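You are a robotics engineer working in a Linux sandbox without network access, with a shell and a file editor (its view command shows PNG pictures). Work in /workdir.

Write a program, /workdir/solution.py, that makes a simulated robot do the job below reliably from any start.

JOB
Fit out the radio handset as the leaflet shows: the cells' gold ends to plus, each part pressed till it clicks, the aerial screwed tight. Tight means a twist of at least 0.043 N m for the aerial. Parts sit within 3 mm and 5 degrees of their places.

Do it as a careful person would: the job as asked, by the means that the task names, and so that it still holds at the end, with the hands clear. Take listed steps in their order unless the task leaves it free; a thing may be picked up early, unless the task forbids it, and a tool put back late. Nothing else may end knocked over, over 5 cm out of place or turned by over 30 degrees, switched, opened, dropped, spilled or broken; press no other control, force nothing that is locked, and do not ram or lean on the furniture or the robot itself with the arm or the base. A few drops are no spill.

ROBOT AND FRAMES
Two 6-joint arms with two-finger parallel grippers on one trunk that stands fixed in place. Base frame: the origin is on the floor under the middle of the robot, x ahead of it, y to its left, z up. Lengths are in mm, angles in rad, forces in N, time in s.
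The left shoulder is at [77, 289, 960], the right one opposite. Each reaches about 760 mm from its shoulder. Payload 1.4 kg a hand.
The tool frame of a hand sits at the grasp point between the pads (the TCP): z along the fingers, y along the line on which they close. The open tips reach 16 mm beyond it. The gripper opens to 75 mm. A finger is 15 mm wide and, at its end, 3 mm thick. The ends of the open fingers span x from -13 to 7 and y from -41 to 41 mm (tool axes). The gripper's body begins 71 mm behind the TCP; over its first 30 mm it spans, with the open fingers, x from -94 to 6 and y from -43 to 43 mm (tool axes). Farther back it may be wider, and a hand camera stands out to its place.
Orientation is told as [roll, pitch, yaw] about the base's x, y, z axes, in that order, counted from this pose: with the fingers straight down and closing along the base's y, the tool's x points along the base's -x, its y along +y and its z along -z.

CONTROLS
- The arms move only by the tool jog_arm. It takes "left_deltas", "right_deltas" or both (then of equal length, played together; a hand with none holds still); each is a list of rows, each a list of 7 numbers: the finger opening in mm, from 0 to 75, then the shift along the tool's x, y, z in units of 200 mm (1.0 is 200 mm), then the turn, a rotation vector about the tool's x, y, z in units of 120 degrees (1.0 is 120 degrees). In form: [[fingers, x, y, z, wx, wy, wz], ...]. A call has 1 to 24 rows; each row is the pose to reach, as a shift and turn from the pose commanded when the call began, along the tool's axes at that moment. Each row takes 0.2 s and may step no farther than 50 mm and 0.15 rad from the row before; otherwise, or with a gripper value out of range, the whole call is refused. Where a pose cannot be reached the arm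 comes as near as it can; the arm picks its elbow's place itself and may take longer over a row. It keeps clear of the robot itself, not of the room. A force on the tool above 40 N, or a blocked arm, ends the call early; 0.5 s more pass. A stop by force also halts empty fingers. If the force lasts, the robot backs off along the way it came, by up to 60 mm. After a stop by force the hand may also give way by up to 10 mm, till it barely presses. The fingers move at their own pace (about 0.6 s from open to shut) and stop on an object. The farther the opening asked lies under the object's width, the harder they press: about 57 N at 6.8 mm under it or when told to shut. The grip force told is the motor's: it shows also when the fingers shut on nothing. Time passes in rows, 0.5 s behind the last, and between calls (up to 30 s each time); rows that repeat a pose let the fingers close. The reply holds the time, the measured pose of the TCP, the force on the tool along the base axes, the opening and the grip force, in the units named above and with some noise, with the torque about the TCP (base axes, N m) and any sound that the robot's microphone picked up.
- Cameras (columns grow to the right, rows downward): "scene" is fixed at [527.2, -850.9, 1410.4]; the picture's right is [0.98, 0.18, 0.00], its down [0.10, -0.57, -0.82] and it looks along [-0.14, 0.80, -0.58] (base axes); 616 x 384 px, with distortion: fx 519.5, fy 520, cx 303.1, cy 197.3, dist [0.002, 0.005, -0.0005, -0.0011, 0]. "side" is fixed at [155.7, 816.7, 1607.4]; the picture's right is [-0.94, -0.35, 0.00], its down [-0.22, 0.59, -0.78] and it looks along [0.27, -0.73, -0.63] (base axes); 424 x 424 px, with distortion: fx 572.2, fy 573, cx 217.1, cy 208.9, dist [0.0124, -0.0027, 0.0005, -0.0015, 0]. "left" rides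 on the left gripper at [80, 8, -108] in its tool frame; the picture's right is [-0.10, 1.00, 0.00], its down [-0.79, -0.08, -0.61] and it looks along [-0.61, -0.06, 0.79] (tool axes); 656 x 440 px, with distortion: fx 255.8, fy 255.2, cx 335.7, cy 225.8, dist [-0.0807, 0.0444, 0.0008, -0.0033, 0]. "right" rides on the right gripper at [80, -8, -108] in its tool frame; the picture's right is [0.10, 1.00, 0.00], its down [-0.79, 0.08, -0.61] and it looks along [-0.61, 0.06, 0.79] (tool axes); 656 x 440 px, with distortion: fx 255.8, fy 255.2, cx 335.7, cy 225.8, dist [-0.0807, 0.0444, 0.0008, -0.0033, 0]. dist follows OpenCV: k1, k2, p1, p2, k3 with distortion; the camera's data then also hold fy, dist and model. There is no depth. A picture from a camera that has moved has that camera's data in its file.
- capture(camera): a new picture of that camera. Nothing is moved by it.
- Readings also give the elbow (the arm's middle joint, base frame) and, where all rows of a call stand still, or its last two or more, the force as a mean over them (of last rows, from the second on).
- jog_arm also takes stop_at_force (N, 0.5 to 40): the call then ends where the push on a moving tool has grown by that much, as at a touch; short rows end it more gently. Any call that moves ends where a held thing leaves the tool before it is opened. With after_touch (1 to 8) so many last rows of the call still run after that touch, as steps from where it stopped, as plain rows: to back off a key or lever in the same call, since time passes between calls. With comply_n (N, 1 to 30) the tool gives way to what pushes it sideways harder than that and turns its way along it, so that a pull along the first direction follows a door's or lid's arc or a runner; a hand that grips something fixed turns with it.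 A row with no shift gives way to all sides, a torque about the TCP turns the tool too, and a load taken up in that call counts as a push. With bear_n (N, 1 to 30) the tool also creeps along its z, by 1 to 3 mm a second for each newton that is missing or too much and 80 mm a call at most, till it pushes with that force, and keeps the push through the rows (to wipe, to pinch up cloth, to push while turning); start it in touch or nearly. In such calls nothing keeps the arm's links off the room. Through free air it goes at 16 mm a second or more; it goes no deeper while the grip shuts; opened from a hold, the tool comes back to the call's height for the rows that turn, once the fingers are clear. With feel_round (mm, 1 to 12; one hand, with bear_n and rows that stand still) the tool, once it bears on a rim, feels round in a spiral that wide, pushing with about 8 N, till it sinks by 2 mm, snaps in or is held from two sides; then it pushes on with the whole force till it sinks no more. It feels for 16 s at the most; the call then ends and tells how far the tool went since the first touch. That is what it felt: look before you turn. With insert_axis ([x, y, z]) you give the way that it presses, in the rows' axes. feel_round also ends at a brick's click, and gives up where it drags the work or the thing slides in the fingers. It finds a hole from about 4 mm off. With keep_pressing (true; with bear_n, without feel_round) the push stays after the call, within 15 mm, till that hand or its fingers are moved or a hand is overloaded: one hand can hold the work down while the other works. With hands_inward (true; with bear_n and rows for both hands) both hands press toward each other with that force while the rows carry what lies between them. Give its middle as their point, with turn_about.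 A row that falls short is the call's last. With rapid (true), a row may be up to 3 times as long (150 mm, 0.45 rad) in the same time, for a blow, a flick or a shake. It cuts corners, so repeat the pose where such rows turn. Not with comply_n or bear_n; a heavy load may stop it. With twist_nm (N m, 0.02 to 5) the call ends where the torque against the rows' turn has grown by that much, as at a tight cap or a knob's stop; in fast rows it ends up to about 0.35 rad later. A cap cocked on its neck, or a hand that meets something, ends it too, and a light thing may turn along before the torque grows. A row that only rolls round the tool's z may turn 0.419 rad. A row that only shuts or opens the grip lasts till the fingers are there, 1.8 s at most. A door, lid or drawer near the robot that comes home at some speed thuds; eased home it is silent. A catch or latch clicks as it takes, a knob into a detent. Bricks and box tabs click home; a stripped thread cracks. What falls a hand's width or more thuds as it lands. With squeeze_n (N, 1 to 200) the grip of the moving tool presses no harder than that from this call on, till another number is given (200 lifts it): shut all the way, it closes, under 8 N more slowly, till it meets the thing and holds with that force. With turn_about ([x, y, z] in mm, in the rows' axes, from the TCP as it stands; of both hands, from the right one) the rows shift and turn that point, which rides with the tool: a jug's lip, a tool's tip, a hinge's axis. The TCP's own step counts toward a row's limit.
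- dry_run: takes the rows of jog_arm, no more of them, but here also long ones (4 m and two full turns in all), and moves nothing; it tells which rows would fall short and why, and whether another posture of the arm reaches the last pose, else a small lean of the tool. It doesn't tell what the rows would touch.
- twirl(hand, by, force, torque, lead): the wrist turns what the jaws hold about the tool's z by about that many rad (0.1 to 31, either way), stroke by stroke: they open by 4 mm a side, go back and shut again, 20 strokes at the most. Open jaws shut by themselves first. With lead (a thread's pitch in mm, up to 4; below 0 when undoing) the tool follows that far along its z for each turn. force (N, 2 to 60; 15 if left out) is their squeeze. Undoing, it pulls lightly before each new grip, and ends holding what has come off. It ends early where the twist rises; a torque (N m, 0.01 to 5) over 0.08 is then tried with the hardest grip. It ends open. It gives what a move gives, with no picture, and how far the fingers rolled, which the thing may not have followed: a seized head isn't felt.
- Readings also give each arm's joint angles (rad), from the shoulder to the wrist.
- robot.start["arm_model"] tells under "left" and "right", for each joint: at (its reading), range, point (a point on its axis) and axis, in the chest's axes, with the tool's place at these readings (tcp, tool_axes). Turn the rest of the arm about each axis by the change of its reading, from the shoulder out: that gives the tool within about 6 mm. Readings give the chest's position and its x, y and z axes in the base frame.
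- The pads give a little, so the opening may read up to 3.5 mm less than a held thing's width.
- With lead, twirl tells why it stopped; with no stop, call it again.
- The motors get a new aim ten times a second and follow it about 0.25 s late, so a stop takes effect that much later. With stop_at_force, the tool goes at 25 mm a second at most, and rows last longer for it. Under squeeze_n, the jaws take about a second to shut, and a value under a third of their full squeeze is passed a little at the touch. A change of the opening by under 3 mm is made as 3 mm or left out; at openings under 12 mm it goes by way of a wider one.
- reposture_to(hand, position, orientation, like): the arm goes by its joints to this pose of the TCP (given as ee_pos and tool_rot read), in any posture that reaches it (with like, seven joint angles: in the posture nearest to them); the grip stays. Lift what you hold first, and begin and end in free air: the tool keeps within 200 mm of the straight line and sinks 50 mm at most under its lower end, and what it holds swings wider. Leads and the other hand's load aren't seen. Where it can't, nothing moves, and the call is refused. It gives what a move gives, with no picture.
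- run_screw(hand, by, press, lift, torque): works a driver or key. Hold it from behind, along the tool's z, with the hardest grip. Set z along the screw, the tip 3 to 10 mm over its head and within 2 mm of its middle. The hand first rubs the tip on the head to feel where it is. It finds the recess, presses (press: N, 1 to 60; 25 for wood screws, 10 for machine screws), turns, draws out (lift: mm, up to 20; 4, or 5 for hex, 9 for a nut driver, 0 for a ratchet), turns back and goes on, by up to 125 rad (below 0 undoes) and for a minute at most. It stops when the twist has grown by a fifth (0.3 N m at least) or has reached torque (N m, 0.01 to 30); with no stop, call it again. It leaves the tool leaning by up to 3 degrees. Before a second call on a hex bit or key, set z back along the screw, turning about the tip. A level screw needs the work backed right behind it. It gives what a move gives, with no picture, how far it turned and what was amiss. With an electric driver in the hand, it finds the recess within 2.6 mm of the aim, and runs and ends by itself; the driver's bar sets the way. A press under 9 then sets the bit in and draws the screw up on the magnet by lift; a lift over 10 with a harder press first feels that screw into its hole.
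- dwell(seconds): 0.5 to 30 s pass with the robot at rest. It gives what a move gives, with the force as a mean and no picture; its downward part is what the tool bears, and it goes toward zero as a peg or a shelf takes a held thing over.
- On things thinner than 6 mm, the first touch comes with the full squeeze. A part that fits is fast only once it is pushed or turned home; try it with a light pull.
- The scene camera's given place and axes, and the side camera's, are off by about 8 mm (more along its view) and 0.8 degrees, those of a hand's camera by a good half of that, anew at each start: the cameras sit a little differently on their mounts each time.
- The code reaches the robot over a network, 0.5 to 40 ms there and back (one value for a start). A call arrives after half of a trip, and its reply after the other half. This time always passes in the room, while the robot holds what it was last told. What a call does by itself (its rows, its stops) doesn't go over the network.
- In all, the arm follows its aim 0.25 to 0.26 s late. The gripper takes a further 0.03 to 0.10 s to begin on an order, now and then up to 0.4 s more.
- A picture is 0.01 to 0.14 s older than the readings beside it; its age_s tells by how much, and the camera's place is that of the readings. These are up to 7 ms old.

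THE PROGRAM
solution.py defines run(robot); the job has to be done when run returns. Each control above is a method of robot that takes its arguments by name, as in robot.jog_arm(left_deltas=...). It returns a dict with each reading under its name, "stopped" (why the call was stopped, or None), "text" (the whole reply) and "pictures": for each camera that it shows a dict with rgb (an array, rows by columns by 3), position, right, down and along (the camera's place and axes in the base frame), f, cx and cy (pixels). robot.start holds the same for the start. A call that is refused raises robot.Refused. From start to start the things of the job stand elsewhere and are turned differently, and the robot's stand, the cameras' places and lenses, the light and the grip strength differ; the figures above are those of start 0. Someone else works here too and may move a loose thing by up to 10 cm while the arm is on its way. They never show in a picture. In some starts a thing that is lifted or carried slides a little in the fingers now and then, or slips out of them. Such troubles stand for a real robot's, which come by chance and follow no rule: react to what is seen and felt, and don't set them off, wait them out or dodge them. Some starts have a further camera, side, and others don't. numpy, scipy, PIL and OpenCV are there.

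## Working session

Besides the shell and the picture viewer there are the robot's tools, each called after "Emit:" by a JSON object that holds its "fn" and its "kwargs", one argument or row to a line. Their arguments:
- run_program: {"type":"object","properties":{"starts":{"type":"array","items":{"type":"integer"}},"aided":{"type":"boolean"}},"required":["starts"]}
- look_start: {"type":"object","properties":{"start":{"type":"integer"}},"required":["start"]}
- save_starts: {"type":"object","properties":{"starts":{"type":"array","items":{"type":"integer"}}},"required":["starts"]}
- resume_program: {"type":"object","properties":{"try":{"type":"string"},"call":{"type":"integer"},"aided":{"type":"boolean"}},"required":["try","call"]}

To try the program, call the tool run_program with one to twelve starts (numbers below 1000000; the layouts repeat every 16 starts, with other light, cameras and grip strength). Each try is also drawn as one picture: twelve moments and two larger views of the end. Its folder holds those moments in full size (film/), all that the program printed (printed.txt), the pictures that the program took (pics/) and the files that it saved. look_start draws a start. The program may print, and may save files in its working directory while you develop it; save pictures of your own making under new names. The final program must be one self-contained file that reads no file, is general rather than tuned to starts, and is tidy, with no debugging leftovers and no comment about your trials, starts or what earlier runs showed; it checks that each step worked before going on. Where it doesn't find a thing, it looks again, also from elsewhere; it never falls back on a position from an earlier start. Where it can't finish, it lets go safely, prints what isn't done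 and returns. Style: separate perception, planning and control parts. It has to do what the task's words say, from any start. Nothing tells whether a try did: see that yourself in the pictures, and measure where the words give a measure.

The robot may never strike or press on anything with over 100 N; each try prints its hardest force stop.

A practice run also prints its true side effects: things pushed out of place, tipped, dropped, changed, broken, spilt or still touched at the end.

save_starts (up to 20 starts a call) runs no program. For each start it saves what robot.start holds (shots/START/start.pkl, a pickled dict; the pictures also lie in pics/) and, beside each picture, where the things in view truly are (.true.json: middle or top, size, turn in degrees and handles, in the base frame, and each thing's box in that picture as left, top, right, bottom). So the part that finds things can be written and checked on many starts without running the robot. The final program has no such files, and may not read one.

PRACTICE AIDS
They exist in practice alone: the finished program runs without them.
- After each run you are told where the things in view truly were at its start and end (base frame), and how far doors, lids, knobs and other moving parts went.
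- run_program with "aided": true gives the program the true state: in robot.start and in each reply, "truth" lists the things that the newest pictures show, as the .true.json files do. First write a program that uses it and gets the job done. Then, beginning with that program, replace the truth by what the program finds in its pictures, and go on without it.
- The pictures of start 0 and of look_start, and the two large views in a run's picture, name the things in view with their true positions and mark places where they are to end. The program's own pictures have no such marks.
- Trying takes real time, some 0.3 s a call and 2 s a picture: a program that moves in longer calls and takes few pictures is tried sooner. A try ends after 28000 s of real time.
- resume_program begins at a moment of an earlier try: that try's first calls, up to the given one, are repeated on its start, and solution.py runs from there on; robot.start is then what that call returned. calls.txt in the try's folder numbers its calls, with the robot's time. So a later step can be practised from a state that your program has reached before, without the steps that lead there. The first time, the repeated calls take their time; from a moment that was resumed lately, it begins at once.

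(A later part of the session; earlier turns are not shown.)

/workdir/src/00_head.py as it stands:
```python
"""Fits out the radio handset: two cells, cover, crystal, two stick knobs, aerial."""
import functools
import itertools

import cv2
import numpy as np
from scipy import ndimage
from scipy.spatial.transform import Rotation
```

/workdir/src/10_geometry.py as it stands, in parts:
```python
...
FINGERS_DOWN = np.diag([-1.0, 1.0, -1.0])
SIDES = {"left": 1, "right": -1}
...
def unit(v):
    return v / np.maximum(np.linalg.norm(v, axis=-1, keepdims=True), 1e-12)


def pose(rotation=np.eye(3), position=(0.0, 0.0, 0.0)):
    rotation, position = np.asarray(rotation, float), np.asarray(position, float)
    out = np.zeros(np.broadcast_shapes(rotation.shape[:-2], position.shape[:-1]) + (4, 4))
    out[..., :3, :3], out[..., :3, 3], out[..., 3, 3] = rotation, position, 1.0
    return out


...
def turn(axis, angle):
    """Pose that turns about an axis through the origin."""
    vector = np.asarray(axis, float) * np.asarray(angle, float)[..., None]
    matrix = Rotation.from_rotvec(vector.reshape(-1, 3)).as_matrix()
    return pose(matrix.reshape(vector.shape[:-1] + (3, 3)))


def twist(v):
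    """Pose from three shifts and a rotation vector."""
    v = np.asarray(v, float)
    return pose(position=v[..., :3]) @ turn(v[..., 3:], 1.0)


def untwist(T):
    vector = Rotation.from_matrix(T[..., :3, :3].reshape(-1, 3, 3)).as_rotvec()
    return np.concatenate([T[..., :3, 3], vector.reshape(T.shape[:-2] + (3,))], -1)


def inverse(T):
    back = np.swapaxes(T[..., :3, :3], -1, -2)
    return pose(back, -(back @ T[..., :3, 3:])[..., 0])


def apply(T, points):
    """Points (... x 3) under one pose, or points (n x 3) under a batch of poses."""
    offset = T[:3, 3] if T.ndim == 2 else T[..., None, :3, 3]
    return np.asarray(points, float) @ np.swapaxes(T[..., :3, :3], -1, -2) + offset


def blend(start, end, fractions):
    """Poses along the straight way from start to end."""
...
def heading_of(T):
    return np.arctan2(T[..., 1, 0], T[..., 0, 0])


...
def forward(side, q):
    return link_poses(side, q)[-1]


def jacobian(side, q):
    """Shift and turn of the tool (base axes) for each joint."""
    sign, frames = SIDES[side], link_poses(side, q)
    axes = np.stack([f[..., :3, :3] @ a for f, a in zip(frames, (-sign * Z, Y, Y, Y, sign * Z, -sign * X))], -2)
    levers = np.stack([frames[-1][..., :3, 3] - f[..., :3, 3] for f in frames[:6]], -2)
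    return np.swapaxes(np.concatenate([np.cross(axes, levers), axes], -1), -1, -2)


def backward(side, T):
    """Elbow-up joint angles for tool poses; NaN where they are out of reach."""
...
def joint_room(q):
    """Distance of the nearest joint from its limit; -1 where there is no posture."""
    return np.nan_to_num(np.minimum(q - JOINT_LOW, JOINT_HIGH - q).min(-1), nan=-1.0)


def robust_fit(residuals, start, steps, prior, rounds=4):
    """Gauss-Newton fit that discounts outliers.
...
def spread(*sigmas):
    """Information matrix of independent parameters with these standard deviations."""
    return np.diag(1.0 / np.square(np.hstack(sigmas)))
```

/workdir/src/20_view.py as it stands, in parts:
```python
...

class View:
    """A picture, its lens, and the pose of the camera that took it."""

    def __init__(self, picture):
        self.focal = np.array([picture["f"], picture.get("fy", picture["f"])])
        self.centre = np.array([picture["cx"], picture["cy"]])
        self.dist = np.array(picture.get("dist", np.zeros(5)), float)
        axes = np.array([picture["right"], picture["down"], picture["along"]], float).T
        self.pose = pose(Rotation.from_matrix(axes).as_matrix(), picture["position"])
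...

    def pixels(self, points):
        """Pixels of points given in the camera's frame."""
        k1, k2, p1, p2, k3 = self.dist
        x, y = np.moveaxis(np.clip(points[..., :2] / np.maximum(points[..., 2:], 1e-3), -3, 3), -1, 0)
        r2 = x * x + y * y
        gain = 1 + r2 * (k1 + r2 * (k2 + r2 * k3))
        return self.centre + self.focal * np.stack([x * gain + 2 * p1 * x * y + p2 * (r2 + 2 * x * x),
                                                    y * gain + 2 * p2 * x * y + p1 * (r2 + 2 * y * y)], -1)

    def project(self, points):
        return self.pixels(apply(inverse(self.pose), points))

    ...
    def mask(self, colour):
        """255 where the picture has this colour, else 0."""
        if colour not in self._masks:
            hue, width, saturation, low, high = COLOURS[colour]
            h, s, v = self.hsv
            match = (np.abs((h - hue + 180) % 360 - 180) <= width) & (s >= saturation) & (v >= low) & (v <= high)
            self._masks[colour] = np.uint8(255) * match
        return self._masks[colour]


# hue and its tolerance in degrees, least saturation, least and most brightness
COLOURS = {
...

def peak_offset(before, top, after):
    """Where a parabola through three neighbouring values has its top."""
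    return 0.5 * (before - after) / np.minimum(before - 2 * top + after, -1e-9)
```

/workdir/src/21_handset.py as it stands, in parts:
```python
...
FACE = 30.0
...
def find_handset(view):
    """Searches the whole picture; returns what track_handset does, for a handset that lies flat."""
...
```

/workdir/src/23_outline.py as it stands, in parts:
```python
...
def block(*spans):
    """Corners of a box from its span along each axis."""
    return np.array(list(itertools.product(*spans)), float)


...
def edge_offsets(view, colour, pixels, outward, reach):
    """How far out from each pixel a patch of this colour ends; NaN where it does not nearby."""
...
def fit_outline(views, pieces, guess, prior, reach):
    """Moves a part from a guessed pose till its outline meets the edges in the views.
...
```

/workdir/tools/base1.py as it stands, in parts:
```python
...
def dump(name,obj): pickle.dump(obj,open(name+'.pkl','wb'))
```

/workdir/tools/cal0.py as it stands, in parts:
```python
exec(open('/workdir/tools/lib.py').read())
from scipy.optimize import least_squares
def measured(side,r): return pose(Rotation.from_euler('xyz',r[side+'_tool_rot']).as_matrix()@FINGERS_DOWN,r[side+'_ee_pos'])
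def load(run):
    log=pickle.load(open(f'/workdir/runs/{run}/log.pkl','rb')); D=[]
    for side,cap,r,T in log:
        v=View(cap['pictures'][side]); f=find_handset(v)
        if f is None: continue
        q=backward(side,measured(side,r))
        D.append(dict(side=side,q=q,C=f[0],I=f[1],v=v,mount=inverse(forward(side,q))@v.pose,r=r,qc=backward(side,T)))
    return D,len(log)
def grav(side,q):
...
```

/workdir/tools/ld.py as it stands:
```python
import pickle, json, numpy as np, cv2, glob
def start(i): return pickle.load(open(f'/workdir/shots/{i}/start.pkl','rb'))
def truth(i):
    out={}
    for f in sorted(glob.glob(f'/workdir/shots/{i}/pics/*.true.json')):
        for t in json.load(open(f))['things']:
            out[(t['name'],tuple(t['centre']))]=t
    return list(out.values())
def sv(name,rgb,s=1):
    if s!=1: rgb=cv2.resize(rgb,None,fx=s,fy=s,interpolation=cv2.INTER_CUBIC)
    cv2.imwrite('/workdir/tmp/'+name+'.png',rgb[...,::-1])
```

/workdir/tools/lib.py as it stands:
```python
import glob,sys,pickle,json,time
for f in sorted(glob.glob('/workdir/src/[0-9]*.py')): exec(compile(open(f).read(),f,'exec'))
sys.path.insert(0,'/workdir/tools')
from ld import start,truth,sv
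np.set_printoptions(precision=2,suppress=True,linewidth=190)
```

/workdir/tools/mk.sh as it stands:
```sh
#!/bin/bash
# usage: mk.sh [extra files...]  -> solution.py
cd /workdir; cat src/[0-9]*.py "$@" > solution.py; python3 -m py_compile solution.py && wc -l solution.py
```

```bash
cd /workdir; python3 - <<'E'
s=open('/workdir/src/20_view.py').read()
a=s.index('class View:'); b=s.index('    def pixels(self, points):')
s=s[:a]+'''# hue and its tolerance in degrees, range of saturation, range of brightness
COLOURS = {
    "red": (0, 13, 0.38, 1.0, 0.15, 9.0),
    "blue": (221, 16, 0.30, 1.0, 0.15, 9.0),
    "orange": (22, 6.5, 0.45, 1.0, 0.35, 9.0),
    "gold": (46, 10, 0.38, 1.0, 0.30, 9.0),
    "green": (138, 42, 0.11, 1.0, 0.12, 0.75),
    "black": (0, 180, 0.0, 0.25, 0.0, 0.47),
    "pale": (0, 180, 0.0, 0.16, 0.55, 9.0),
}


def white_of(picture):
    """The colour that bright, pale surfaces have in a picture."""
    sample = cv2.blur(np.asarray(picture["rgb"], np.float32), (5, 5))[::4, ::4].reshape(-1, 3)
    level = sample.mean(-1)
    pale = (np.ptp(sample, axis=-1) < 0.35 * level) & (sample.max(-1) < 250)
    if pale.sum() > 100:
        sample, level = sample[pale], level[pale]
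    return np.maximum(np.median(sample[level >= 0.6 * np.percentile(level, 97)], 0), 1.0)


class View:
    """A white-balanced picture, its lens, and the pose of the camera that took it."""

    def __init__(self, picture, white=None):
        self.focal = np.array([picture["f"], picture.get("fy", picture["f"])])
        self.centre = np.array([picture["cx"], picture["cy"]])
        self.dist = np.array(picture.get("dist", np.zeros(5)), float)
        axes = np.array([picture["right"], picture["down"], picture["along"]], float).T
        self.pose = pose(Rotation.from_matrix(axes).as_matrix(), picture["position"])
        self.rgb = np.float32(picture["rgb"] / (white_of(picture) if white is None else white))
        self.grey = self.rgb.mean(-1)
        self.hidden = np.zeros(self.grey.shape, np.uint8)
        self._masks = {}

'''+s[b:]
a=s.index('# hue and its tolerance in degrees, least'); b=s.index('def peak_offset')
s=s[:a]+s[b:]
s=s.replace('''            hue, width, saturation, low, high = COLOURS[colour]
            h, s, v = self.hsv
            match = (np.abs((h - hue + 180) % 360 - 180) <= width) & (s >= saturation) & (v >= low) & (v <= high)
''','''            hue, width, dull, vivid, dark, bright = COLOURS[colour]
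            h, s, v = self.hsv
            match = (np.abs((h - hue + 180) % 360 - 180) <= width) & (s >= dull) & (s <= vivid)
            match &= (v >= dark) & (v <= bright)
''')
open('/workdir/src/20_view.py','w').write(s)
E
cat > src/25_calibration.py <<'E'
# ======================================================================================
# Perception: where the hands truly are
# ======================================================================================

BACKLASH = np.array([3.4, 1.0, 0.3, 0.8, 1.8, 1.1]) / 1000
WRIST_SAG = 0.009
# the end of the finger on the tool's +y side, with y counted from its pad
FINGER_END = np.array([[7.0, 0.0, 16.0], [7.0, 2.3, 16.0], [-7.0, 0.0, 16.0], [-20.0, 0.0, 0.0],
                       [7.0, 0.0, -13.0], [7.0, 6.5, -13.0]])


class ArmModel:
    """Turns an arm's motor angles into the true poses of its tool and camera."""

    def __init__(self, side, mount):
        self.side, self.told_mount = side, mount
        self.errors = np.zeros(12)

    @property
    def mount(self):
        return self.told_mount @ twist(self.errors[6:])

    @staticmethod
    def bending(q, drive):
        """How far the links lie from their motors, which last drove them in these directions."""
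        sag = WRIST_SAG * np.sin(q[..., 1:4].sum(-1, keepdims=True)) * np.eye(6)[3]
        return sag - BACKLASH * drive

    def joints(self, motors, drive):
        return motors + self.errors[:6] + self.bending(motors, drive)

    def motors(self, joints, drive=0.0):
        return joints - self.errors[:6] - self.bending(joints, drive)


Sighting = collections.namedtuple("Sighting", "motors drive camera information")


def weigher(information, sigmas):
    """Matrix that scales an error to standard deviations, given further independent noise."""
    return np.linalg.cholesky(np.linalg.inv(np.linalg.inv(information + 1e-6 * np.eye(6))
                                            + np.diag(np.square(sigmas)))).T


def measure_mount(view, mount, opening):
    """The camera's pose in the tool frame by the finger ends in a view, and the information on it."""
    finger = FINGER_END + (0, opening / 2, 0)
    view.pose = np.eye(4)
    tool, met, information = fit_outline([view], [("black", finger), ("black", finger * (1, -1, 1))],
                                         inverse(mount), spread([5] * 3, [0.01] * 3), 8)
    return (tool, information) if met > 0.4 else None


def calibrate(models, sightings, fingers):
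    """Fits the arms' errors to their views of the handset and of their own fingers.

    Returns the handset's pose and the median misfit in standard deviations."""
    data = {}
    for side, seen in sightings.items():
        motors, drive, cameras, information = (np.array(column) for column in zip(*seen))
        data[side] = (motors + ArmModel.bending(motors, drive), cameras,
                      np.array([weigher(i, [0.3] * 3 + [0.001] * 3) for i in information]))
    rough = np.concatenate([forward(side, q + models[side].errors[:6]) @ models[side].mount @ inverse(cameras)
                            for side, (q, cameras, _) in data.items()])
    rough = pose(position=np.median(rough[:, :3, 3], 0)) @ turn(Z, np.angle(np.exp(1j * heading_of(rough)).sum()))

    def handset(xs):
        return rough @ pose(position=xs[..., :3]) @ turn(Z, xs[..., 3])

    def residuals(xs):
        out = []
        for index, (side, (q, cameras, weights)) in enumerate(data.items()):
            errors = xs[:, 4 + 12 * index:16 + 12 * index]
            mount = models[side].told_mount @ twist(errors[:, 6:])
            model = forward(side, q + errors[:, None, :6]) @ mount[:, None]
            misfit = untwist(inverse(handset(xs)[:, None] @ cameras) @ model)
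            out.append((weights @ misfit[..., None]).reshape(len(xs), -1))
            if fingers.get(side):
                tool, information = fingers[side]
                misfit = untwist(inverse(pose(position=tool[:3, 3])) @ inverse(mount) @ inverse(pose(tool[:3, :3])))
                out.append(misfit @ weigher(information, [0.15] * 3 + [0.003] * 3).T)
        return np.hstack(out)

    sigmas = [50, 50, 50, 0.2] + [0.025, 0.012, 0.012, 0.05, 0.05, 0.06, 4, 4, 4, 0.007, 0.007, 0.007] * len(data)
    x, _, errors = robust_fit(residuals, np.zeros(len(sigmas)), np.array(sigmas) * 1e-4, spread(sigmas), rounds=10)
    for index, side in enumerate(data):
        models[side].errors = x[4 + 12 * index:16 + 12 * index]
    return handset(x), np.median(np.abs(errors))


def place_handset(view, camera, information, rough):
    """The pose of the flat-lying handset in the frame of a view, from the camera's pose toward it."""
    weights = weigher(information, [0.02] * 3 + [1e-4] * 3)

    def residuals(xs):
        return untwist(inverse(rough @ twist(xs) @ camera) @ view.pose) @ weights.T

    prior = spread([30, 30, 1.5, 0.004, 0.004, 0.2])
    first = untwist(inverse(rough) @ view.pose @ inverse(camera))
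    return rough @ twist(robust_fit(residuals, first, [0.01] * 3 + [1e-4] * 3, prior, rounds=5)[0])


E
sed -i 's/^import functools/import collections\nimport functools/' src/00_head.py
cat > tools/cal2.py <<'E'
exec(open('/workdir/tools/cal0.py').read().split("if __name__")[0])
out=[]
for run in ['011_start4','011_start7','011_start10']:
    D,n=load(run); models={};S={};HV={}
    log=pickle.load(open(f'/workdir/runs/{run}/log.pkl','rb'))
    for s in SIDES:
        E=[d for d in D if d['side']==s]; models[s]=ArmModel(s,twist(np.mean([untwist(d['mount']) for d in E],0)))
        S[s]=[Sighting(d['q'],np.tanh((d['qc']-d['q'])/.003),d['C'],d['I']) for d in E]
        P=[c['pictures'][s] for sd,c,r,T in log if sd==s]
        HV[s]=View(dict(P[0],rgb=np.percentile([p['rgb'] for p in P[:10]],70,axis=0)),np.median([white_of(p) for p in P],0))
    t=time.time(); H,m=calibrate(models,S,{}); print(run,H[:3,3],m,time.time()-t)
    for s in SIDES:
        print(np.degrees(models[s].errors[:6]),models[s].mount[:3,3],np.degrees(models[s].errors[9:])); out.append((HV[s],models[s].mount,models[s].told_mount))
pickle.dump([(v.__dict__,m,t) for v,m,t in out],open('/workdir/tmp/hands.pkl','wb'))
E
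python3 tools/cal2.py
cat > tools/tips1.py <<'E'
exec(open('/workdir/tools/lib.py').read())
from scipy.optimize import least_squares
O=[]
for d,m,t in pickle.load(open('/workdir/tmp/hands.pkl','rb')):
    v=View.__new__(View); v.__dict__.update(d); v.pose=m; O.append((v,m,t))
# edges on the outline, then fit vertices
def verts(p): return np.array([[p[0],p[1],p[2]],[p[0],p[3],p[2]],[p[4],p[1],p[2]],[p[5],p[6],0],[7,0,-13],[7,p[7],-13]])
p=np.array([7,0,16,2.3,-7,-20,0,6.5]); x=np.zeros((6,6))
for it in range(6):
    obs=[]
    for k,(v,m,t) in enumerate(O):
        v.pose=m@twist(x[k])
        for sg in (1,-1):
            V=(verts(p)+[0,37.5,0])*[1,sg,1]
            for a,b in ((5,1),(1,0),(0,2),(2,3)):
                n=max(2,int(np.linalg.norm(V[a]-V[b])/1.2)); f=(np.arange(n)+.5)/n; px=v.project(V[a]+f[:,None]*(V[b]-V[a])); d=unit(np.diff(v.project(V[[a,b]]),axis=0)[0]); o=np.array([d[1],-d[0]])
                if (px.mean(0)-v.project(V).mean(0))@o<0: o=-o
                e=edge_offsets(v,'black',px,np.tile(o,(n,1)),6 if it<2 else 3); g=~np.isnan(e); obs.append((k,sg,a,b,f[g],(px+e[:,None]*o)[g],o))
    def res(z):
        r=[]
        for k,sg,a,b,f,px,o in obs:
            v,m,_=O[k]; V=(verts(z[:8])+[0,37.5,0])*[1,sg,1]
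            r.append((v.pixels(apply(inverse(m@twist(z[8+6*k:14+6*k])),V[a]+f[:,None]*(V[b]-V[a])))-px)@o/.4)
        return np.r_[np.concatenate(r),z[8:]/np.tile([.5,.5,.5,.002,.002,.002],6),(z[:8]-[7,0,16,2.3,-7,-20,0,6.5])/[.7,.5,.5,2,3,3,.3,2]]
    s=least_squares(res,np.r_[p,x.ravel()],x_scale='jac'); p=s.x[:8]; x=s.x[8:].reshape(6,6); print(p,np.sqrt(np.mean(s.fun**2)))
print(x*[1,1,1,57,57,57])
ims=[]
for k,(v,m,t) in enumerate(O):
    v.pose=m@twist(x[k]); im=cv2.resize((np.clip(v.rgb[170:260,220:450]/1.2,0,1)**.7*255).astype(np.uint8),None,fx=3.5,fy=3.5,interpolation=cv2.INTER_CUBIC)
    for sg in (1,-1): cv2.polylines(im,[((v.project((verts(p)[[5,1,0,2,3]]+[0,37.5,0])*[1,sg,1])-[220,170]+.5)*3.5-.5).round().astype(int)],False,(0,255,0))
    ims.append(im)
sv('a',np.vstack([np.hstack(ims[k:k+2]) for k in (0,2,4)]))
E
python3 tools/tips1.py
```

```text
011_start4 [467.16  -3.81 741.79] 0.7145317509331033 0.053249359130859375
[-0.27  0.43 -0.38  3.86  1.7  -2.36] [  78.89    6.08 -108.72] [0.1  0.09 0.18]
[ 1.92  0.06 -0.24  1.72  2.48 -1.64] [  84.41   -4.33 -110.44] [-0.05  0.01 -0.11]
011_start7 [473.75  37.76 736.83] 0.7641730215108552 0.045922279357910156
[-1.23  0.73 -0.    0.67 -0.37  2.41] [  79.82    3.85 -107.35] [-0.07 -0.52 -0.31]
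[ 1.79  0.77 -0.7  -1.57  2.75 -4.96] [  83.29   -4.67 -113.29] [-0.18  0.08 -0.1 ]
011_start10 [515.98 -93.6  737.03] 0.7974767805481935 0.03756856918334961
[-0.94  0.37  0.84  0.54  0.08  1.68] [  77.12    9.81 -105.3 ] [ 0.11 -0.02 -0.09]
[-0.05  0.37 -0.23 -0.14 -1.22 -2.07] [  79.42   -6.27 -106.71] [-0.52 -0.01 -0.08]
[  6.05   0.14  15.23   2.8   -5.14 -18.6    0.13   7.2 ] 0.48824617740228404
[  6.08   0.12  15.25   2.9   -4.96 -18.51   0.11   7.19] 0.3781181842046509
[  6.07   0.13  15.25   2.91  -4.95 -18.5    0.1    7.19] 0.3832221853841681
[  6.07   0.13  15.25   2.91  -4.94 -18.5    0.1    7.19] 0.3834616441526109
[  6.07   0.13  15.25   2.91  -4.94 -18.51   0.1    7.19] 0.38327362546799926
[  6.07   0.12  15.25   2.91  -4.94 -18.51   0.11   7.19] 0.3834340148980204
[[-0.21 -0.03  0.18  0.02  0.02 -0.04]
 [-0.11 -0.25 -0.24  0.03 -0.    0.08]
 [ 0.03  0.03 -0.54  0.    0.03  0.18]
 [ 0.   -0.44  0.01  0.04 -0.    0.19]
 [-0.4  -1.27  0.84  0.12  0.03  0.17]
 [-0.49  0.66 -0.24 -0.06 -0.08  0.02]]
```

View /workdir/tmp/a.png

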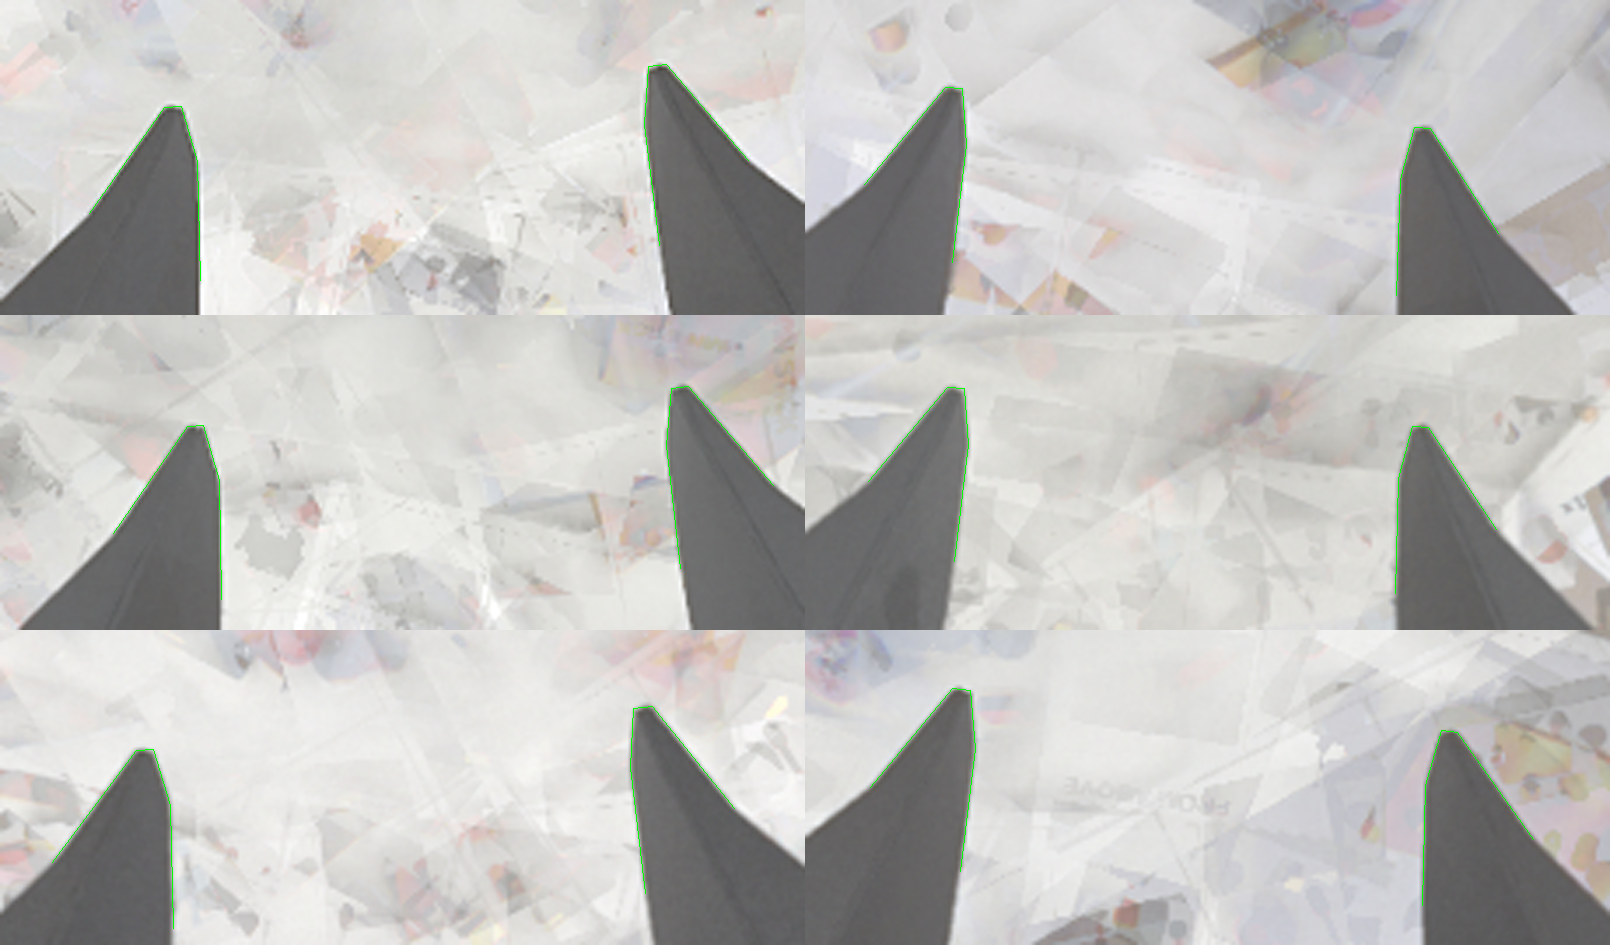

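```bash
cd /workdir; python3 - <<'E'
s=open('/workdir/src/25_calibration.py').read()
a=s.index('FINGER_END = '); b=s.index('class ArmModel')
s=s[:a]+'''FINGER_END = np.array([[6.1, 0.1, 15.3], [6.1, 2.9, 15.3], [-4.9, 0.1, 15.3], [-18.5, 0.1, 0.0],
                       [7.0, 0.1, -13.0], [7.0, 7.2, -13.0]])


'''+s[b:]
open('/workdir/src/25_calibration.py','w').write(s)
exec(open('/workdir/tools/cal0.py').read().split("if __name__")[0])
for run in ['011_start4','011_start7','011_start10']:
  log=pickle.load(open(f'/workdir/runs/{run}/log.pkl','rb'))
  for s in SIDES:
    L=[];Tq=[];G=[]
    for sd,c,r,T in log:
        if sd!=s: continue
        q=backward(s,measured(s,r)); J=jacobian(s,q); L.append(backward(s,T)-q); G.append(grav(s,q))
        Tq.append(J[:3].T@np.array(r.get(s+'_mean force',r[s+'_force']))/1000+J[3:].T@r[s+'_wrist_torque'])
    L=np.array(L);Tq=np.array(Tq);G=np.array(G)
    co=[np.linalg.lstsq(np.c_[L[:,j],np.ones(len(L))],Tq[:,j],rcond=None)[0] for j in range(6)]
    print(run,s,'K',np.array([c[0] for c in co]),'c',np.array([c[1] for c in co]),'res',np.array([np.std(Tq[:,j]-co[j][0]*L[:,j]) for j in range(6)]))
    print('      lag+',np.array([np.median(L[L[:,j]>0,j]) for j in range(6)])*1000,'lag-',np.array([np.median(L[L[:,j]<0,j]) for j in range(6)])*1000, 'g',G.mean(0))
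E
```

```text
011_start4 left K [-25.55  19.76 -84.08  33.54  -1.11  -5.9 ] c [ 0.    0.1   0.    0.13 -0.02 -0.03] res [0.3  0.35 0.36 0.89 0.1  0.17]
      lag+ [ 5.16 20.07 14.53 14.62 16.33 13.13] lag- [ -6.58 -21.47 -19.38 -15.98 -14.58 -12.21] g [ 0.    7.59  5.49  0.49 -0.02 -0.  ]
011_start4 right K [-23.06  21.32 -83.19  35.73  -3.02  -3.32] c [ 0.07  0.17  0.04  0.33 -0.01 -0.04] res [0.32 0.4  0.46 0.87 0.08 0.15]
      lag+ [ 3.81 18.92 12.9  14.5  15.95 11.72] lag- [ -5.   -14.84 -18.11 -16.59 -15.12 -11.58] g [ 0.    8.04  5.37  0.36  0.   -0.  ]
011_start7 left K [-30.42  21.87 -81.14  34.44  -1.59  -4.4 ] c [-0.03  0.11  0.06  0.2  -0.03 -0.02] res [0.33 0.28 0.34 0.92 0.1  0.17]
      lag+ [ 3.26 18.54 14.59 11.44 16.55 11.98] lag- [ -6.43 -20.42 -20.19 -15.8  -16.57 -12.08] g [ 0.    7.35  5.41  0.4  -0.01 -0.  ]
011_start7 right K [-25.98  20.9  -79.25  33.89  -3.65  -2.96] c [ 0.06  0.21 -0.02  0.23 -0.01 -0.01] res [0.36 0.44 0.42 0.87 0.1  0.14]
      lag+ [ 3.99 17.15 15.23 14.43 16.56 13.6 ] lag- [ -4.57 -18.65 -18.41 -16.4  -12.98 -12.13] g [ 0.    8.16  5.44  0.43 -0.04  0.  ]
011_start10 left K [-46.44  21.96 -86.95  42.37   0.16  -6.96] c [-0.04  0.13  0.17  0.38 -0.   -0.01] res [0.29 0.52 0.45 1.01 0.1  0.16]
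      lag+ [ 3.37 21.93 14.9  11.91 12.09 14.91] lag- [ -3.11 -19.96 -19.05 -16.23 -10.29 -14.63] g [0.   9.59 5.57 0.52 0.   0.  ]
011_start10 right K [-23.8   26.26 -78.34  46.27  -3.89  -0.21] c [ 0.03  0.19  0.01  0.24 -0.    0.  ] res [0.36 0.33 0.36 0.82 0.09 0.14]
      lag+ [ 3.2  19.6  15.25 12.81 12.38 10.23] lag- [ -2.97 -18.01 -21.01 -13.89 -13.26 -10.58] g [ 0.    7.67  5.42  0.39  0.01 -0.  ]
```

```bash
cd /workdir; python3 - <<'E'
exec(open('/workdir/tools/cal0.py').read().split("if __name__")[0])
from scipy.optimize import least_squares
for run in ['011_start4','011_start7']:
  log=pickle.load(open(f'/workdir/runs/{run}/log.pkl','rb'))
  for s in SIDES:
    L=[];W=[];JJ=[];Q=[]
    for sd,c,r,T in log:
        if sd!=s: continue
        q=backward(s,measured(s,r)); J=jacobian(s,q); J[:3]/=1000; L.append(backward(s,T)-q); JJ.append(J); Q.append(q)
        W.append(np.r_[r.get(s+'_mean force',r[s+'_force']),r[s+'_wrist_torque']])
    L=np.array(L);W=np.array(W);JJ=np.array(JJ)
    def pred(K,lam,mode):
        tau=-K*L
        if mode=='full': return np.array([np.linalg.solve(J@J.T+np.diag([lam[0]**2]*3+[lam[1]**2]*3),J@t) for J,t in zip(JJ,tau)])
        if mode=='f': return np.array([np.r_[np.linalg.solve(J[:3]@J[:3].T+lam[0]**2*np.eye(3),J[:3]@t),0,0,0] for J,t in zip(JJ,tau)])
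    for mode in ('full','f'):
        r=least_squares(lambda x:((pred(x[:6],x[6:],mode)-W)/[.5,.5,.5,.05,.05,.05])[:,:6 if mode=='full' else 3].ravel(),[80,80,80,10,10,10,.01,.01])
        print(run,s,mode,r.x,(pred(r.x[:6],r.x[6:],mode)-W).std(0),W.std(0))
E
```

```text
011_start4 left full [ 54.07  44.35 199.52  15.58  24.19  41.74   0.25   3.12] [0.93 0.83 0.65 0.04 0.04 0.04] [3.26 3.09 1.27 0.06 0.06 0.06]
011_start4 left f [ 41.66  43.62 202.84   8.83  -5.01  28.76   0.25   0.01] [0.94 0.78 0.65 0.06 0.06 0.06] [3.26 3.09 1.27 0.06 0.06 0.06]
011_start4 right full [ 41.76  26.29 169.87   7.56  18.39  34.36   0.15  -3.09] [1.35 1.2  0.76 0.04 0.04 0.03] [3.6  2.61 1.36 0.06 0.06 0.04]
011_start4 right f [ 28.96  24.93 175.34   4.78  -8.01  38.37   0.15   0.01] [1.36 1.16 0.72 0.06 0.06 0.04] [3.6  2.61 1.36 0.06 0.06 0.04]
011_start7 left full [ 55.06  23.45 162.07  -4.27  21.15  53.84  -0.17  -3.87] [1.12 0.94 0.65 0.05 0.05 0.03] [3.39 3.   1.34 0.06 0.06 0.04]
011_start7 left f [ 47.36  29.06 177.81 -11.07   3.75  81.84  -0.21   0.01] [1.09 0.9  0.69 0.06 0.06 0.04] [3.39 3.   1.34 0.06 0.06 0.04]
011_start7 right full [ 39.96  23.6  152.85   5.63  14.89  40.01  -0.15   3.38] [1.46 1.16 0.68 0.05 0.05 0.03] [3.29 3.09 1.34 0.06 0.06 0.05]
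011_start7 right f [ 37.93  22.47 158.34   1.96  -8.44  28.27  -0.15   0.01] [1.42 1.19 0.67 0.06 0.06 0.05] [3.29 3.09 1.34 0.06 0.06 0.05]
```

```bash
cd /workdir; cat > src/40_arm.py <<'E'
# ======================================================================================
# Control: one arm
# ======================================================================================

FRICTION = np.array([9.0, 28.0, 18.0, 16.0, 15.0, 13.0]) / 1000    # how far a moving joint trails its aim
STIFFNESS = np.array([80.0, 80.0, 80.0, 10.0, 10.0, 10.0]) * 1000  # N mm per rad
RUN_UP = np.array([14.0, 25.0, 22.0, 25.0, 28.0, 25.0]) / 1000     # joint travel that makes a stroke repeatable
WIDE_OPEN = 75.0


class Trouble(Exception):
    """A step did not go as it should."""


class Arm:
    """An arm with its gripper and camera. It is aimed joint by joint, ahead of its friction."""

    def __init__(self, robot, side):
        self.robot, self.side, self.opening = robot, side, WIDE_OPEN
        self.clicks, self.whites, self.stroke_bias = 0, [], np.zeros((2, 6))
        self._read(robot.start)
        self.aim, self.drive, self.aim_known = self.motors, np.zeros(6), False
        picture = robot.start["pictures"].get(side) or robot.capture(camera=side)["pictures"][side]
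        self.model = ArmModel(side, inverse(forward(side, self.motors)) @ View(picture).pose)

    def _read(self, reply):
        side, self.reply = self.side, reply
        rotation = Rotation.from_euler("xyz", reply[side + "_tool_rot"]).as_matrix() @ FINGERS_DOWN
        self.motors = backward(side, pose(rotation, reply[side + "_ee_pos"]))
        self.width = reply[side + "_width"]
        self.force = np.array(reply.get(side + "_mean force", reply[side + "_force"]), float)
        self.clicks += "click" in reply.get("text", "")

    @property
    def joints(self):
        return self.model.joints(self.motors, self.drive)

    @property
    def tool(self):
        return forward(self.side, self.joints)

    def reach(self, T):
        """Joint angles for a true tool pose."""
        q = backward(self.side, T)
        if np.min(joint_room(self.model.motors(q))) < 0.01:
            raise Trouble("a pose is out of reach")
        return q

    def look(self):
        picture = self.robot.capture(camera=self.side)["pictures"][self.side]
        self.whites.append(white_of(picture))
        view = View(picture, np.median(self.whites, 0))
        view.pose = self.tool @ self.model.mount
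        return view

    def regain_aim(self):
        """After a stop the robot's aim is no longer known: sets it anew where the tool is."""
        T = forward(self.side, self.motors)
        angles = Rotation.from_matrix(T[:3, :3] @ FINGERS_DOWN).as_euler("xyz")
        self.aim = self.motors
        try:
            self._read(self.robot.reposture_to(hand=self.side, position=T[:3, 3].tolist(), orientation=angles.tolist(),
                                               like=np.insert(self.motors, 2, 0.0).tolist()))
            self.aim_known = True
        except self.robot.Refused:
            self.aim_known = False

    def play(self, aims, opening=None, **options):
        """Sends motor aims as rows, with further rows between those that lie far apart."""
        self.opening = self.opening if opening is None else float(np.clip(opening, 0, WIDE_OPEN))
        way = [self.aim]
        for aim in aims:
            step = jacobian(self.side, (aim + way[-1]) / 2) @ (aim - way[-1])
            count = int(max(np.linalg.norm(step[:3]) / 38, np.linalg.norm(step[3:]) / 0.12)) + 1
            way += list(np.linspace(way[-1], aim, count + 1)[1:])
        for first in range(1, len(way), 24):
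            part, before = np.array(way[first:first + 24]), self.motors
            deltas = untwist(inverse(forward(self.side, self.aim)) @ forward(self.side, part))
            rows = np.insert(deltas / np.repeat([200, np.radians(120)], 3), 0, self.opening, axis=1)
            self._read(self.robot.jog_arm(**{self.side + "_deltas": rows.tolist()}, **options))
            self.aim = part[-1]
            moved = np.abs(self.motors - before) > 0.004
            self.drive = np.where(moved | (len(part) > 5), np.tanh((self.aim - self.motors) / 0.003), self.drive)
            if self.reply["stopped"] or any("out of reach" in key for key in self.reply):
                self.aim, self.aim_known = self.motors, False
                raise Trouble("the %s arm stopped: %s" % (self.side, self.reply["stopped"] or "out of reach"))

    def follow(self, path, opening=None, step=30.0):
        """Moves through joint angles, at most step mm a row and slower toward the end."""
        if not self.aim_known:
            self.regain_aim()
        path = np.vstack([self.joints, path])
        run = np.append(0, np.cumsum(np.linalg.norm(np.diff(path, axis=0) * LEVERS, axis=1) + 1e-6))
        share = np.linspace(0, 1, int(1.4 * run[-1] / step) + 4)
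        at = run[-1] * (1 - (1 - share) ** 1.4)
        way = np.stack([np.interp(at, run, column) for column in path.T], -1)
        drive = np.tanh(np.diff(way, axis=0) / np.diff(at)[:, None] * run[-1] / 0.004)
        aims = self.model.motors(way[1:], drive) + 0.85 * FRICTION * drive
        self.play([*aims, aims[-1]], opening)

    def glide(self, T, opening=None, step=15.0):
        """Moves the tool along a straight line."""
        self.follow(self.reach(blend(self.tool, T, np.linspace(0, 1, 9)[1:])), opening, step)

    def grip(self, opening, **options):
        self.play([self.aim] * 3, opening, **options)


E
cat > src/30_survey.py <<'E'
# ======================================================================================
# Planning: where to look from
# ======================================================================================

LEVERS = np.array([450.0, 450.0, 380.0, 260.0, 240.0, 220.0])  # mm that the hand sweeps for each rad


def hand_pose(position, heading=0.0, lean=0.0, bank=0.0):
    """Tool pose with the camera behind a heading and the fingers leaning toward it from straight down."""
    return pose(position=position) @ turn(Z, heading) @ turn(Y, -lean) @ turn(X, bank) @ pose(FINGERS_DOWN)


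def park_pose(side):
    return hand_pose((300.0, 310.0 * SIDES[side], 1085.0), lean=0.3)


def survey_poses(side):
    """High poses that together show the table in front of an arm."""
    sign = SIDES[side]
    return [hand_pose((x, sign * y, z), sign * heading, lean) for x, y, z, heading, lean in (
        (400, 190, 1010, 0.0, 0.6), (385, 170, 975, 0.0, 0.2), (310, 150, 965, 0.0, -0.1),
        (310, 0, 965, -0.2, -0.1), (385, 30, 975, -0.2, 0.2), (405, 60, 990, -0.2, 0.55))]


def calibration_postures(model, handset, count, rng):
    """Postures as unlike each other as may be that show the whole handset from a safe height."""
    tries = 6000
    places = handset[:3, 3] + rng.uniform((-170, -150, 175), (15, 150, 240), (tries, 3))
    poses = hand_pose(places, rng.uniform(-np.pi, np.pi, tries), rng.uniform(-0.5, 0.7, tries),
                      rng.uniform(-0.45, 0.45, tries))
    q, cameras = backward(model.side, poses), poses @ model.mount
    seen = apply(inverse(cameras) @ handset, block((-75, 75), (-40, 45), (FACE,)))
    slopes = seen[..., :2] / seen[..., 2:]
    good = ((joint_room(q) > 0.15) & (np.abs(slopes[..., 0]).max(1) < 1.0) & (slopes[..., 1].min(1) > -0.8)
            & (slopes[..., 1].max(1) < -0.08) & (cameras[:, 2, 3] > handset[2, 3] + 210)
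            & (cameras[:, 0, 3] < handset[0, 3] + 40) & (SIDES[model.side] * places[:, 1] > -130))
    distance = np.linalg.norm(cameras[:, :3, 3] - handset[:3, 3], axis=1)
    q = q[good][np.argsort(distance[good])[:150]]
    if len(q) == 0:
        return q
    marks, chosen = np.column_stack([q[:, 0], q[:, 1:4].sum(1), q[:, 4], q[:, 5] / 2]), [0]
    while len(chosen) < min(count, len(q)):
        chosen.append(np.linalg.norm(marks[:, None] - marks[chosen], axis=-1).min(1).argmax())
    return q[chosen][np.argsort(q[chosen, 5])]


E
cat > exp/survey.py <<'E'
import pickle,time
def setup(robot):
    arms={s:Arm(robot,s) for s in SIDES}; rng=np.random.default_rng(0)
    for s,a in arms.items(): a.follow([a.reach(park_pose(s))])
    shots={s:[] for s in SIDES}; seen={s:[] for s in SIDES}; rough=[]
    def shoot(a):
        v=a.look(); shots[a.side].append((v,a.motors,a.drive)); f=find_handset(v)
        if f: seen[a.side].append(Sighting(a.motors,a.drive,*f)); rough.append(v.pose@inverse(f[0]))
    for s,a in arms.items():
        for T in survey_poses(s): a.follow([a.reach(T)]); shoot(a)
        a.follow([a.reach(park_pose(s))])
    print({s:len(x) for s,x in seen.items()})
    H,m=calibrate({s:a.model for s,a in arms.items()},{s:x for s,x in seen.items() if x},{}); print(H[:3,3],m)
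    fingers={}
    for s,a in arms.items():
        a.follow([a.reach(survey_poses(s)[1])])
        for q in calibration_postures(a.model,H,8,rng):
            a.follow([q]); shoot(a)
        a.follow([a.reach(survey_poses(s)[1]),a.reach(park_pose(s))])
        v=View.__new__(View); v.__dict__.update(shots[s][0][0].__dict__); v.__dict__.pop('hsv',None); v._masks={}
        v.rgb=np.percentile([x[0].rgb for x in shots[s]],70,axis=0).astype(np.float32)
        fingers[s]=measure_mount(v,a.model.told_mount,a.width)
    H,m=calibrate({s:a.model for s,a in arms.items()},seen,{}); print({s:len(x) for s,x in seen.items()},H[:3,3],m,[a.model.mount[:3,3] for a in arms.values()])
    H,m=calibrate({s:a.model for s,a in arms.items()},seen,fingers); print(H[:3,3],m,[a.model.mount[:3,3] for a in arms.values()],[inverse(f[0])[:3,3] for f in fingers.values() if f])
    for s,a in arms.items():
        for v,q,d in shots[s]: v.pose=forward(s,a.model.joints(q,d))@a.model.mount
    return arms,H,shots,seen
def run(robot):
    np.set_printoptions(precision=2,suppress=True,linewidth=190)
    arms,H,shots,seen=setup(robot)
    pickle.dump(dict(H=H,models={s:(a.model.told_mount,a.model.errors,a.whites) for s,a in arms.items()},seen={s:[tuple(x) for x in seen[s]] for s in seen},
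       shots={s:[(dict(focal=v.focal,centre=v.centre,dist=v.dist,pose=v.pose,rgb=v.rgb.astype(np.float16)),q,d) for v,q,d in shots[s]] for s in shots}),open('survey.pkl','wb'))
E
python3 - <<'E'
exec(open('/workdir/tools/lib.py').read())
for s in SIDES:
    for T in [park_pose(s)]+survey_poses(s): print(backward(s,T),joint_room(backward(s,T)))
m=ArmModel('left',inverse(forward('left',np.delete(start(0)['left_joint angles'],2)))@View(start(0)['pictures']['left']).pose)
for p in ([516,-98,740],[345,84,740],[530,129,740]):
    q=calibration_postures(m,pose(position=p),8,np.random.default_rng(0)); print(np.c_[q,forward('left',q)[:,:3,3]])
E
tools/mk.sh exp/survey.py; df -h /workdir | tail -1
```

```text
[-0.04 -0.14  1.52  1.47  1.56 -0.04] 0.06929698971593368
[ 0.37 -0.03  1.8   0.81  1.78  0.31] 0.729706505981605
[0.37 0.28 1.51 1.17 1.64 0.36] 0.36784926531525053
[0.45 0.31 1.55 1.37 1.53 0.45] 0.1618361280073881
[0.79 0.73 0.9  1.59 1.52 0.59] -0.05395765847826772
[0.68 0.6  1.04 1.32 1.66 0.47] 0.2145182637573828
[0.66 0.26 1.53 0.85 1.8  0.4 ] 0.6891736844406593
[-0.04 -0.14  1.52  1.47  1.56 -0.04] 0.06929698971593368
[ 0.37 -0.03  1.8   0.81  1.78  0.31] 0.729706505981605
[0.37 0.28 1.51 1.17 1.64 0.36] 0.36784926531525053
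[0.45 0.31 1.55 1.37 1.53 0.45] 0.1618361280073881
[0.79 0.73 0.9  1.59 1.52 0.59] -0.05395765847826772
[0.68 0.6  1.04 1.32 1.66 0.47] 0.2145182637573828
[0.66 0.26 1.53 0.85 1.8  0.4 ] 0.6891736844406593
[[   0.99    0.36    1.79    0.55    2.01   -1.8   397.72  -14.91  941.45]
 [   0.54    0.59    1.31    0.99    1.31   -1.75  476.29   47.97  921.07]
 [   1.04    0.67    1.13    1.1     1.84   -0.72  352.49  -60.06  941.82]
 [   0.67    0.66    1.3     0.52    1.55   -0.58  502.27  -27.23  916.88]
 [   0.53    0.89    0.8     1.25    1.06   -0.43  443.76   -1.43  925.81]
 [   0.62    0.6     1.32    0.85    1.65    0.82  440.07    3.3   916.91]
 [   1.05    0.58    1.31    0.81    2.15    1.46  360.59 -118.7   942.68]
 [   0.45    0.65    1.17    1.36    1.16    1.86  407.17   14.87  958.96]]
[[  1.25   0.15   2.     0.94   2.07  -1.88 271.22  31.48 939.93]
 [  0.15   0.2    1.89   1.2    0.94  -1.44 321.69 197.59 919.03]
 [  0.68   0.05   1.99   0.79   1.42  -0.9  319.46 103.35 923.73]
 [  0.12   0.24   1.76   1.11   1.28   0.28 348.28 205.31 937.52]
 [  0.64  -0.52   2.43   0.74   1.84   0.77 249.04 176.51 934.85]
 [  1.24   0.55   1.43   1.34   2.22   1.21 238.75 -11.18 918.58]
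 [  0.66   0.25   1.63   1.37   1.69   1.64 293.35  88.19 954.74]
 [  0.18  -0.13   2.3    1.14   0.99   1.9  240.24 140.32 942.5 ]]
[[  0.77   0.48   1.54   1.12   2.02  -1.29 405.04 116.15 933.45]
 [  0.33   0.62   1.22   1.06   1.33  -1.24 504.46 148.35 923.73]
 [  0.5    0.59   1.17   1.15   1.87  -0.35 468.84 147.98 959.56]
 [  0.12   0.13   1.98   0.47   1.06  -0.15 425.82 181.33 937.69]
 [  0.59   0.21   1.93   0.28   1.75   0.57 432.45  56.21 928.63]
 [  0.2    0.41   1.44   1.09   1.68   0.73 441.34 211.07 947.56]
 [  0.03   0.13   2.08   0.59   1.16   1.43 406.94 182.41 923.67]
 [  0.61   0.55   1.32   1.31   2.07   1.68 417.21 103.24 929.11]]
771 solution.py
/dev/vda        252G  3.0G   79G   4% /
```

```bash
cd /workdir; python3 - <<'E'
s=open('/workdir/src/30_survey.py').read()
s=s.replace("(300.0, 310.0 * SIDES[side], 1085.0), lean=0.3","(320.0, 310.0 * SIDES[side], 1085.0), lean=0.55")
s=s.replace("(385, 170, 975, 0.0, 0.2), (310, 150, 965, 0.0, -0.1),","(385, 170, 975, 0.0, 0.25), (310, 150, 965, 0.0, 0.0),").replace("(310, 0, 965, -0.2, -0.1), (385, 30, 975, -0.2, 0.2)","(310, 20, 965, -0.2, 0.1), (385, 30, 975, -0.2, 0.3)")
open('/workdir/src/30_survey.py','w').write(s)
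exec(open('/workdir/tools/lib.py').read())
print([round(float(joint_room(backward('left',T))),2) for T in [park_pose('left')]+survey_poses('left')])
E
tools/mk.sh exp/survey.py
```

```text
[0.34, 0.73, 0.43, 0.25, 0.23, 0.36, 0.69]
771 solution.py
```

Emit:
{"fn": "run_program", "kwargs": {
  "starts": [2,12]
}}

```text
start 2: the program ran to its end; ended at 177 s after 77 calls; force stops 0; side effects: none; picture: runs/012_start2/film.png
truly, at the start (base frame, mm): radio handset middle [477.0, -79.0, 767.0], turned 149.0 degrees; green cell middle [627.0, 7.0, 747.0], turned -23.0 degrees; green cell middle [354.0, 1.0, 747.0], turned -66.0 degrees; cell cover middle [548.0, 58.0, 752.0], turned -26.0 degrees; crystal middle [421.0, 90.0, 744.0], turned -153.0 degrees; red stick knob middle [446.0, 167.0, 750.0], turned 113.0 degrees; blue stick knob middle [361.0, 63.0, 750.0], turned -59.0 degrees; aerial middle [689.0, -168.0, 798.0], turned -49.0 degrees; cell holder middle [650.0, -203.0, 750.0], turned -49.0 degrees; leaflet middle [735.0, 156.0, 873.0], turned -40.0 degrees
truly, at the end (base frame, mm): radio handset middle [477.0, -79.0, 767.0], turned 149.0 degrees; green cell middle [627.0, 7.0, 747.0], turned -23.0 degrees; green cell middle [354.0, 1.0, 747.0], turned -66.0 degrees; cell cover middle [548.0, 58.0, 752.0], turned -26.0 degrees; crystal middle [421.0, 90.0, 744.0], turned -153.0 degrees; red stick knob middle [446.0, 167.0, 750.0], turned 113.0 degrees; blue stick knob middle [361.0, 63.0, 750.0], turned -59.0 degrees; aerial middle [689.0, -168.0, 798.0], turned -49.0 degrees
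{'left': 1, 'right': 5}
[483.51 -79.98 738.27] 0.37307076818937024
{'left': 8, 'right': 12} [484.43 -78.69 736.36] 0.5577102756758439 [array([  81.53,    5.89, -109.58]), array([  82.47,   -5.65, -107.55])]
[485.43 -79.08 736.56] 0.6203220954018267 [array([  81.26,    6.22, -108.3 ]), array([  81.24,   -5.49, -106.88])] [array([  81.25,    5.73, -108.11]), array([  80.75,   -5.3 , -106.49])]

start 12: the program ran to its end; ended at 188 s after 82 calls; force stops 0; side effects: none; picture: runs/012_start12/film.png
truly, at the start (base frame, mm): radio handset middle [345.0, 84.0, 767.0], turned -147.0 degrees; green cell middle [466.0, -96.0, 747.0], turned 112.0 degrees; green cell middle [300.0, -202.0, 747.0], turned -60.0 degrees; cell cover middle [521.0, 26.0, 752.0], turned -53.0 degrees; crystal middle [551.0, 187.0, 744.0], turned -166.0 degrees; red stick knob middle [538.0, 143.0, 750.0], turned 30.0 degrees; blue stick knob middle [620.0, 81.0, 750.0], turned 153.0 degrees; aerial middle [293.0, -89.0, 798.0], turned -137.0 degrees; cell holder middle [257.0, -51.0, 750.0], turned -137.0 degrees; black two-by-two sloped brick middle [180.0, -216.0, 752.0], turned 52.0 degrees; red two-by-two sloped brick middle [233.0, -269.0, 752.0], turned -135.0 degrees; leaflet middle [614.0, -150.0, 873.0], turned -137.0 degrees
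truly, at the end (base frame, mm): radio handset middle [345.0, 84.0, 767.0], turned -147.0 degrees; green cell middle [466.0, -96.0, 747.0], turned 112.0 degrees; green cell middle [300.0, -202.0, 747.0], turned -60.0 degrees; cell cover middle [521.0, 26.0, 752.0], turned -53.0 degrees; crystal middle [551.0, 187.0, 744.0], turned -166.0 degrees; red stick knob middle [538.0, 143.0, 750.0], turned 30.0 degrees; blue stick knob middle [620.0, 81.0, 750.0], turned 153.0 degrees; aerial middle [293.0, -89.0, 798.0], turned -137.0 degrees; red two-by-two sloped brick middle [233.0, -269.0, 752.0], turned -135.0 degrees; black two-by-two sloped brick middle [180.0, -216.0, 752.0], turned 52.0 degrees; leaflet middle [201.0, -568.0, 873.0], turned -135.0 degrees; leaflet middle [614.0, -150.0, 873.0], turned -137.0 degrees; cell holder middle [257.0, -51.0, 750.0], turned -137.0 degrees
{'left': 2, 'right': 4}
[327.94  90.73 744.45] 0.36775541777575904
{'left': 8, 'right': 10} [329.83  90.2  744.46] 0.618145580945562 [array([  80.62,    7.57, -107.42]), array([  85.23,   -7.51, -115.82])]
[331.99  90.24 741.62] 0.5987261421709618 [array([  81.49,    8.87, -104.99]), array([  85.92,   -7.95, -114.17])] [array([  81.3 ,    9.35, -104.84]), array([  85.4 ,   -7.46, -114.38])]
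```

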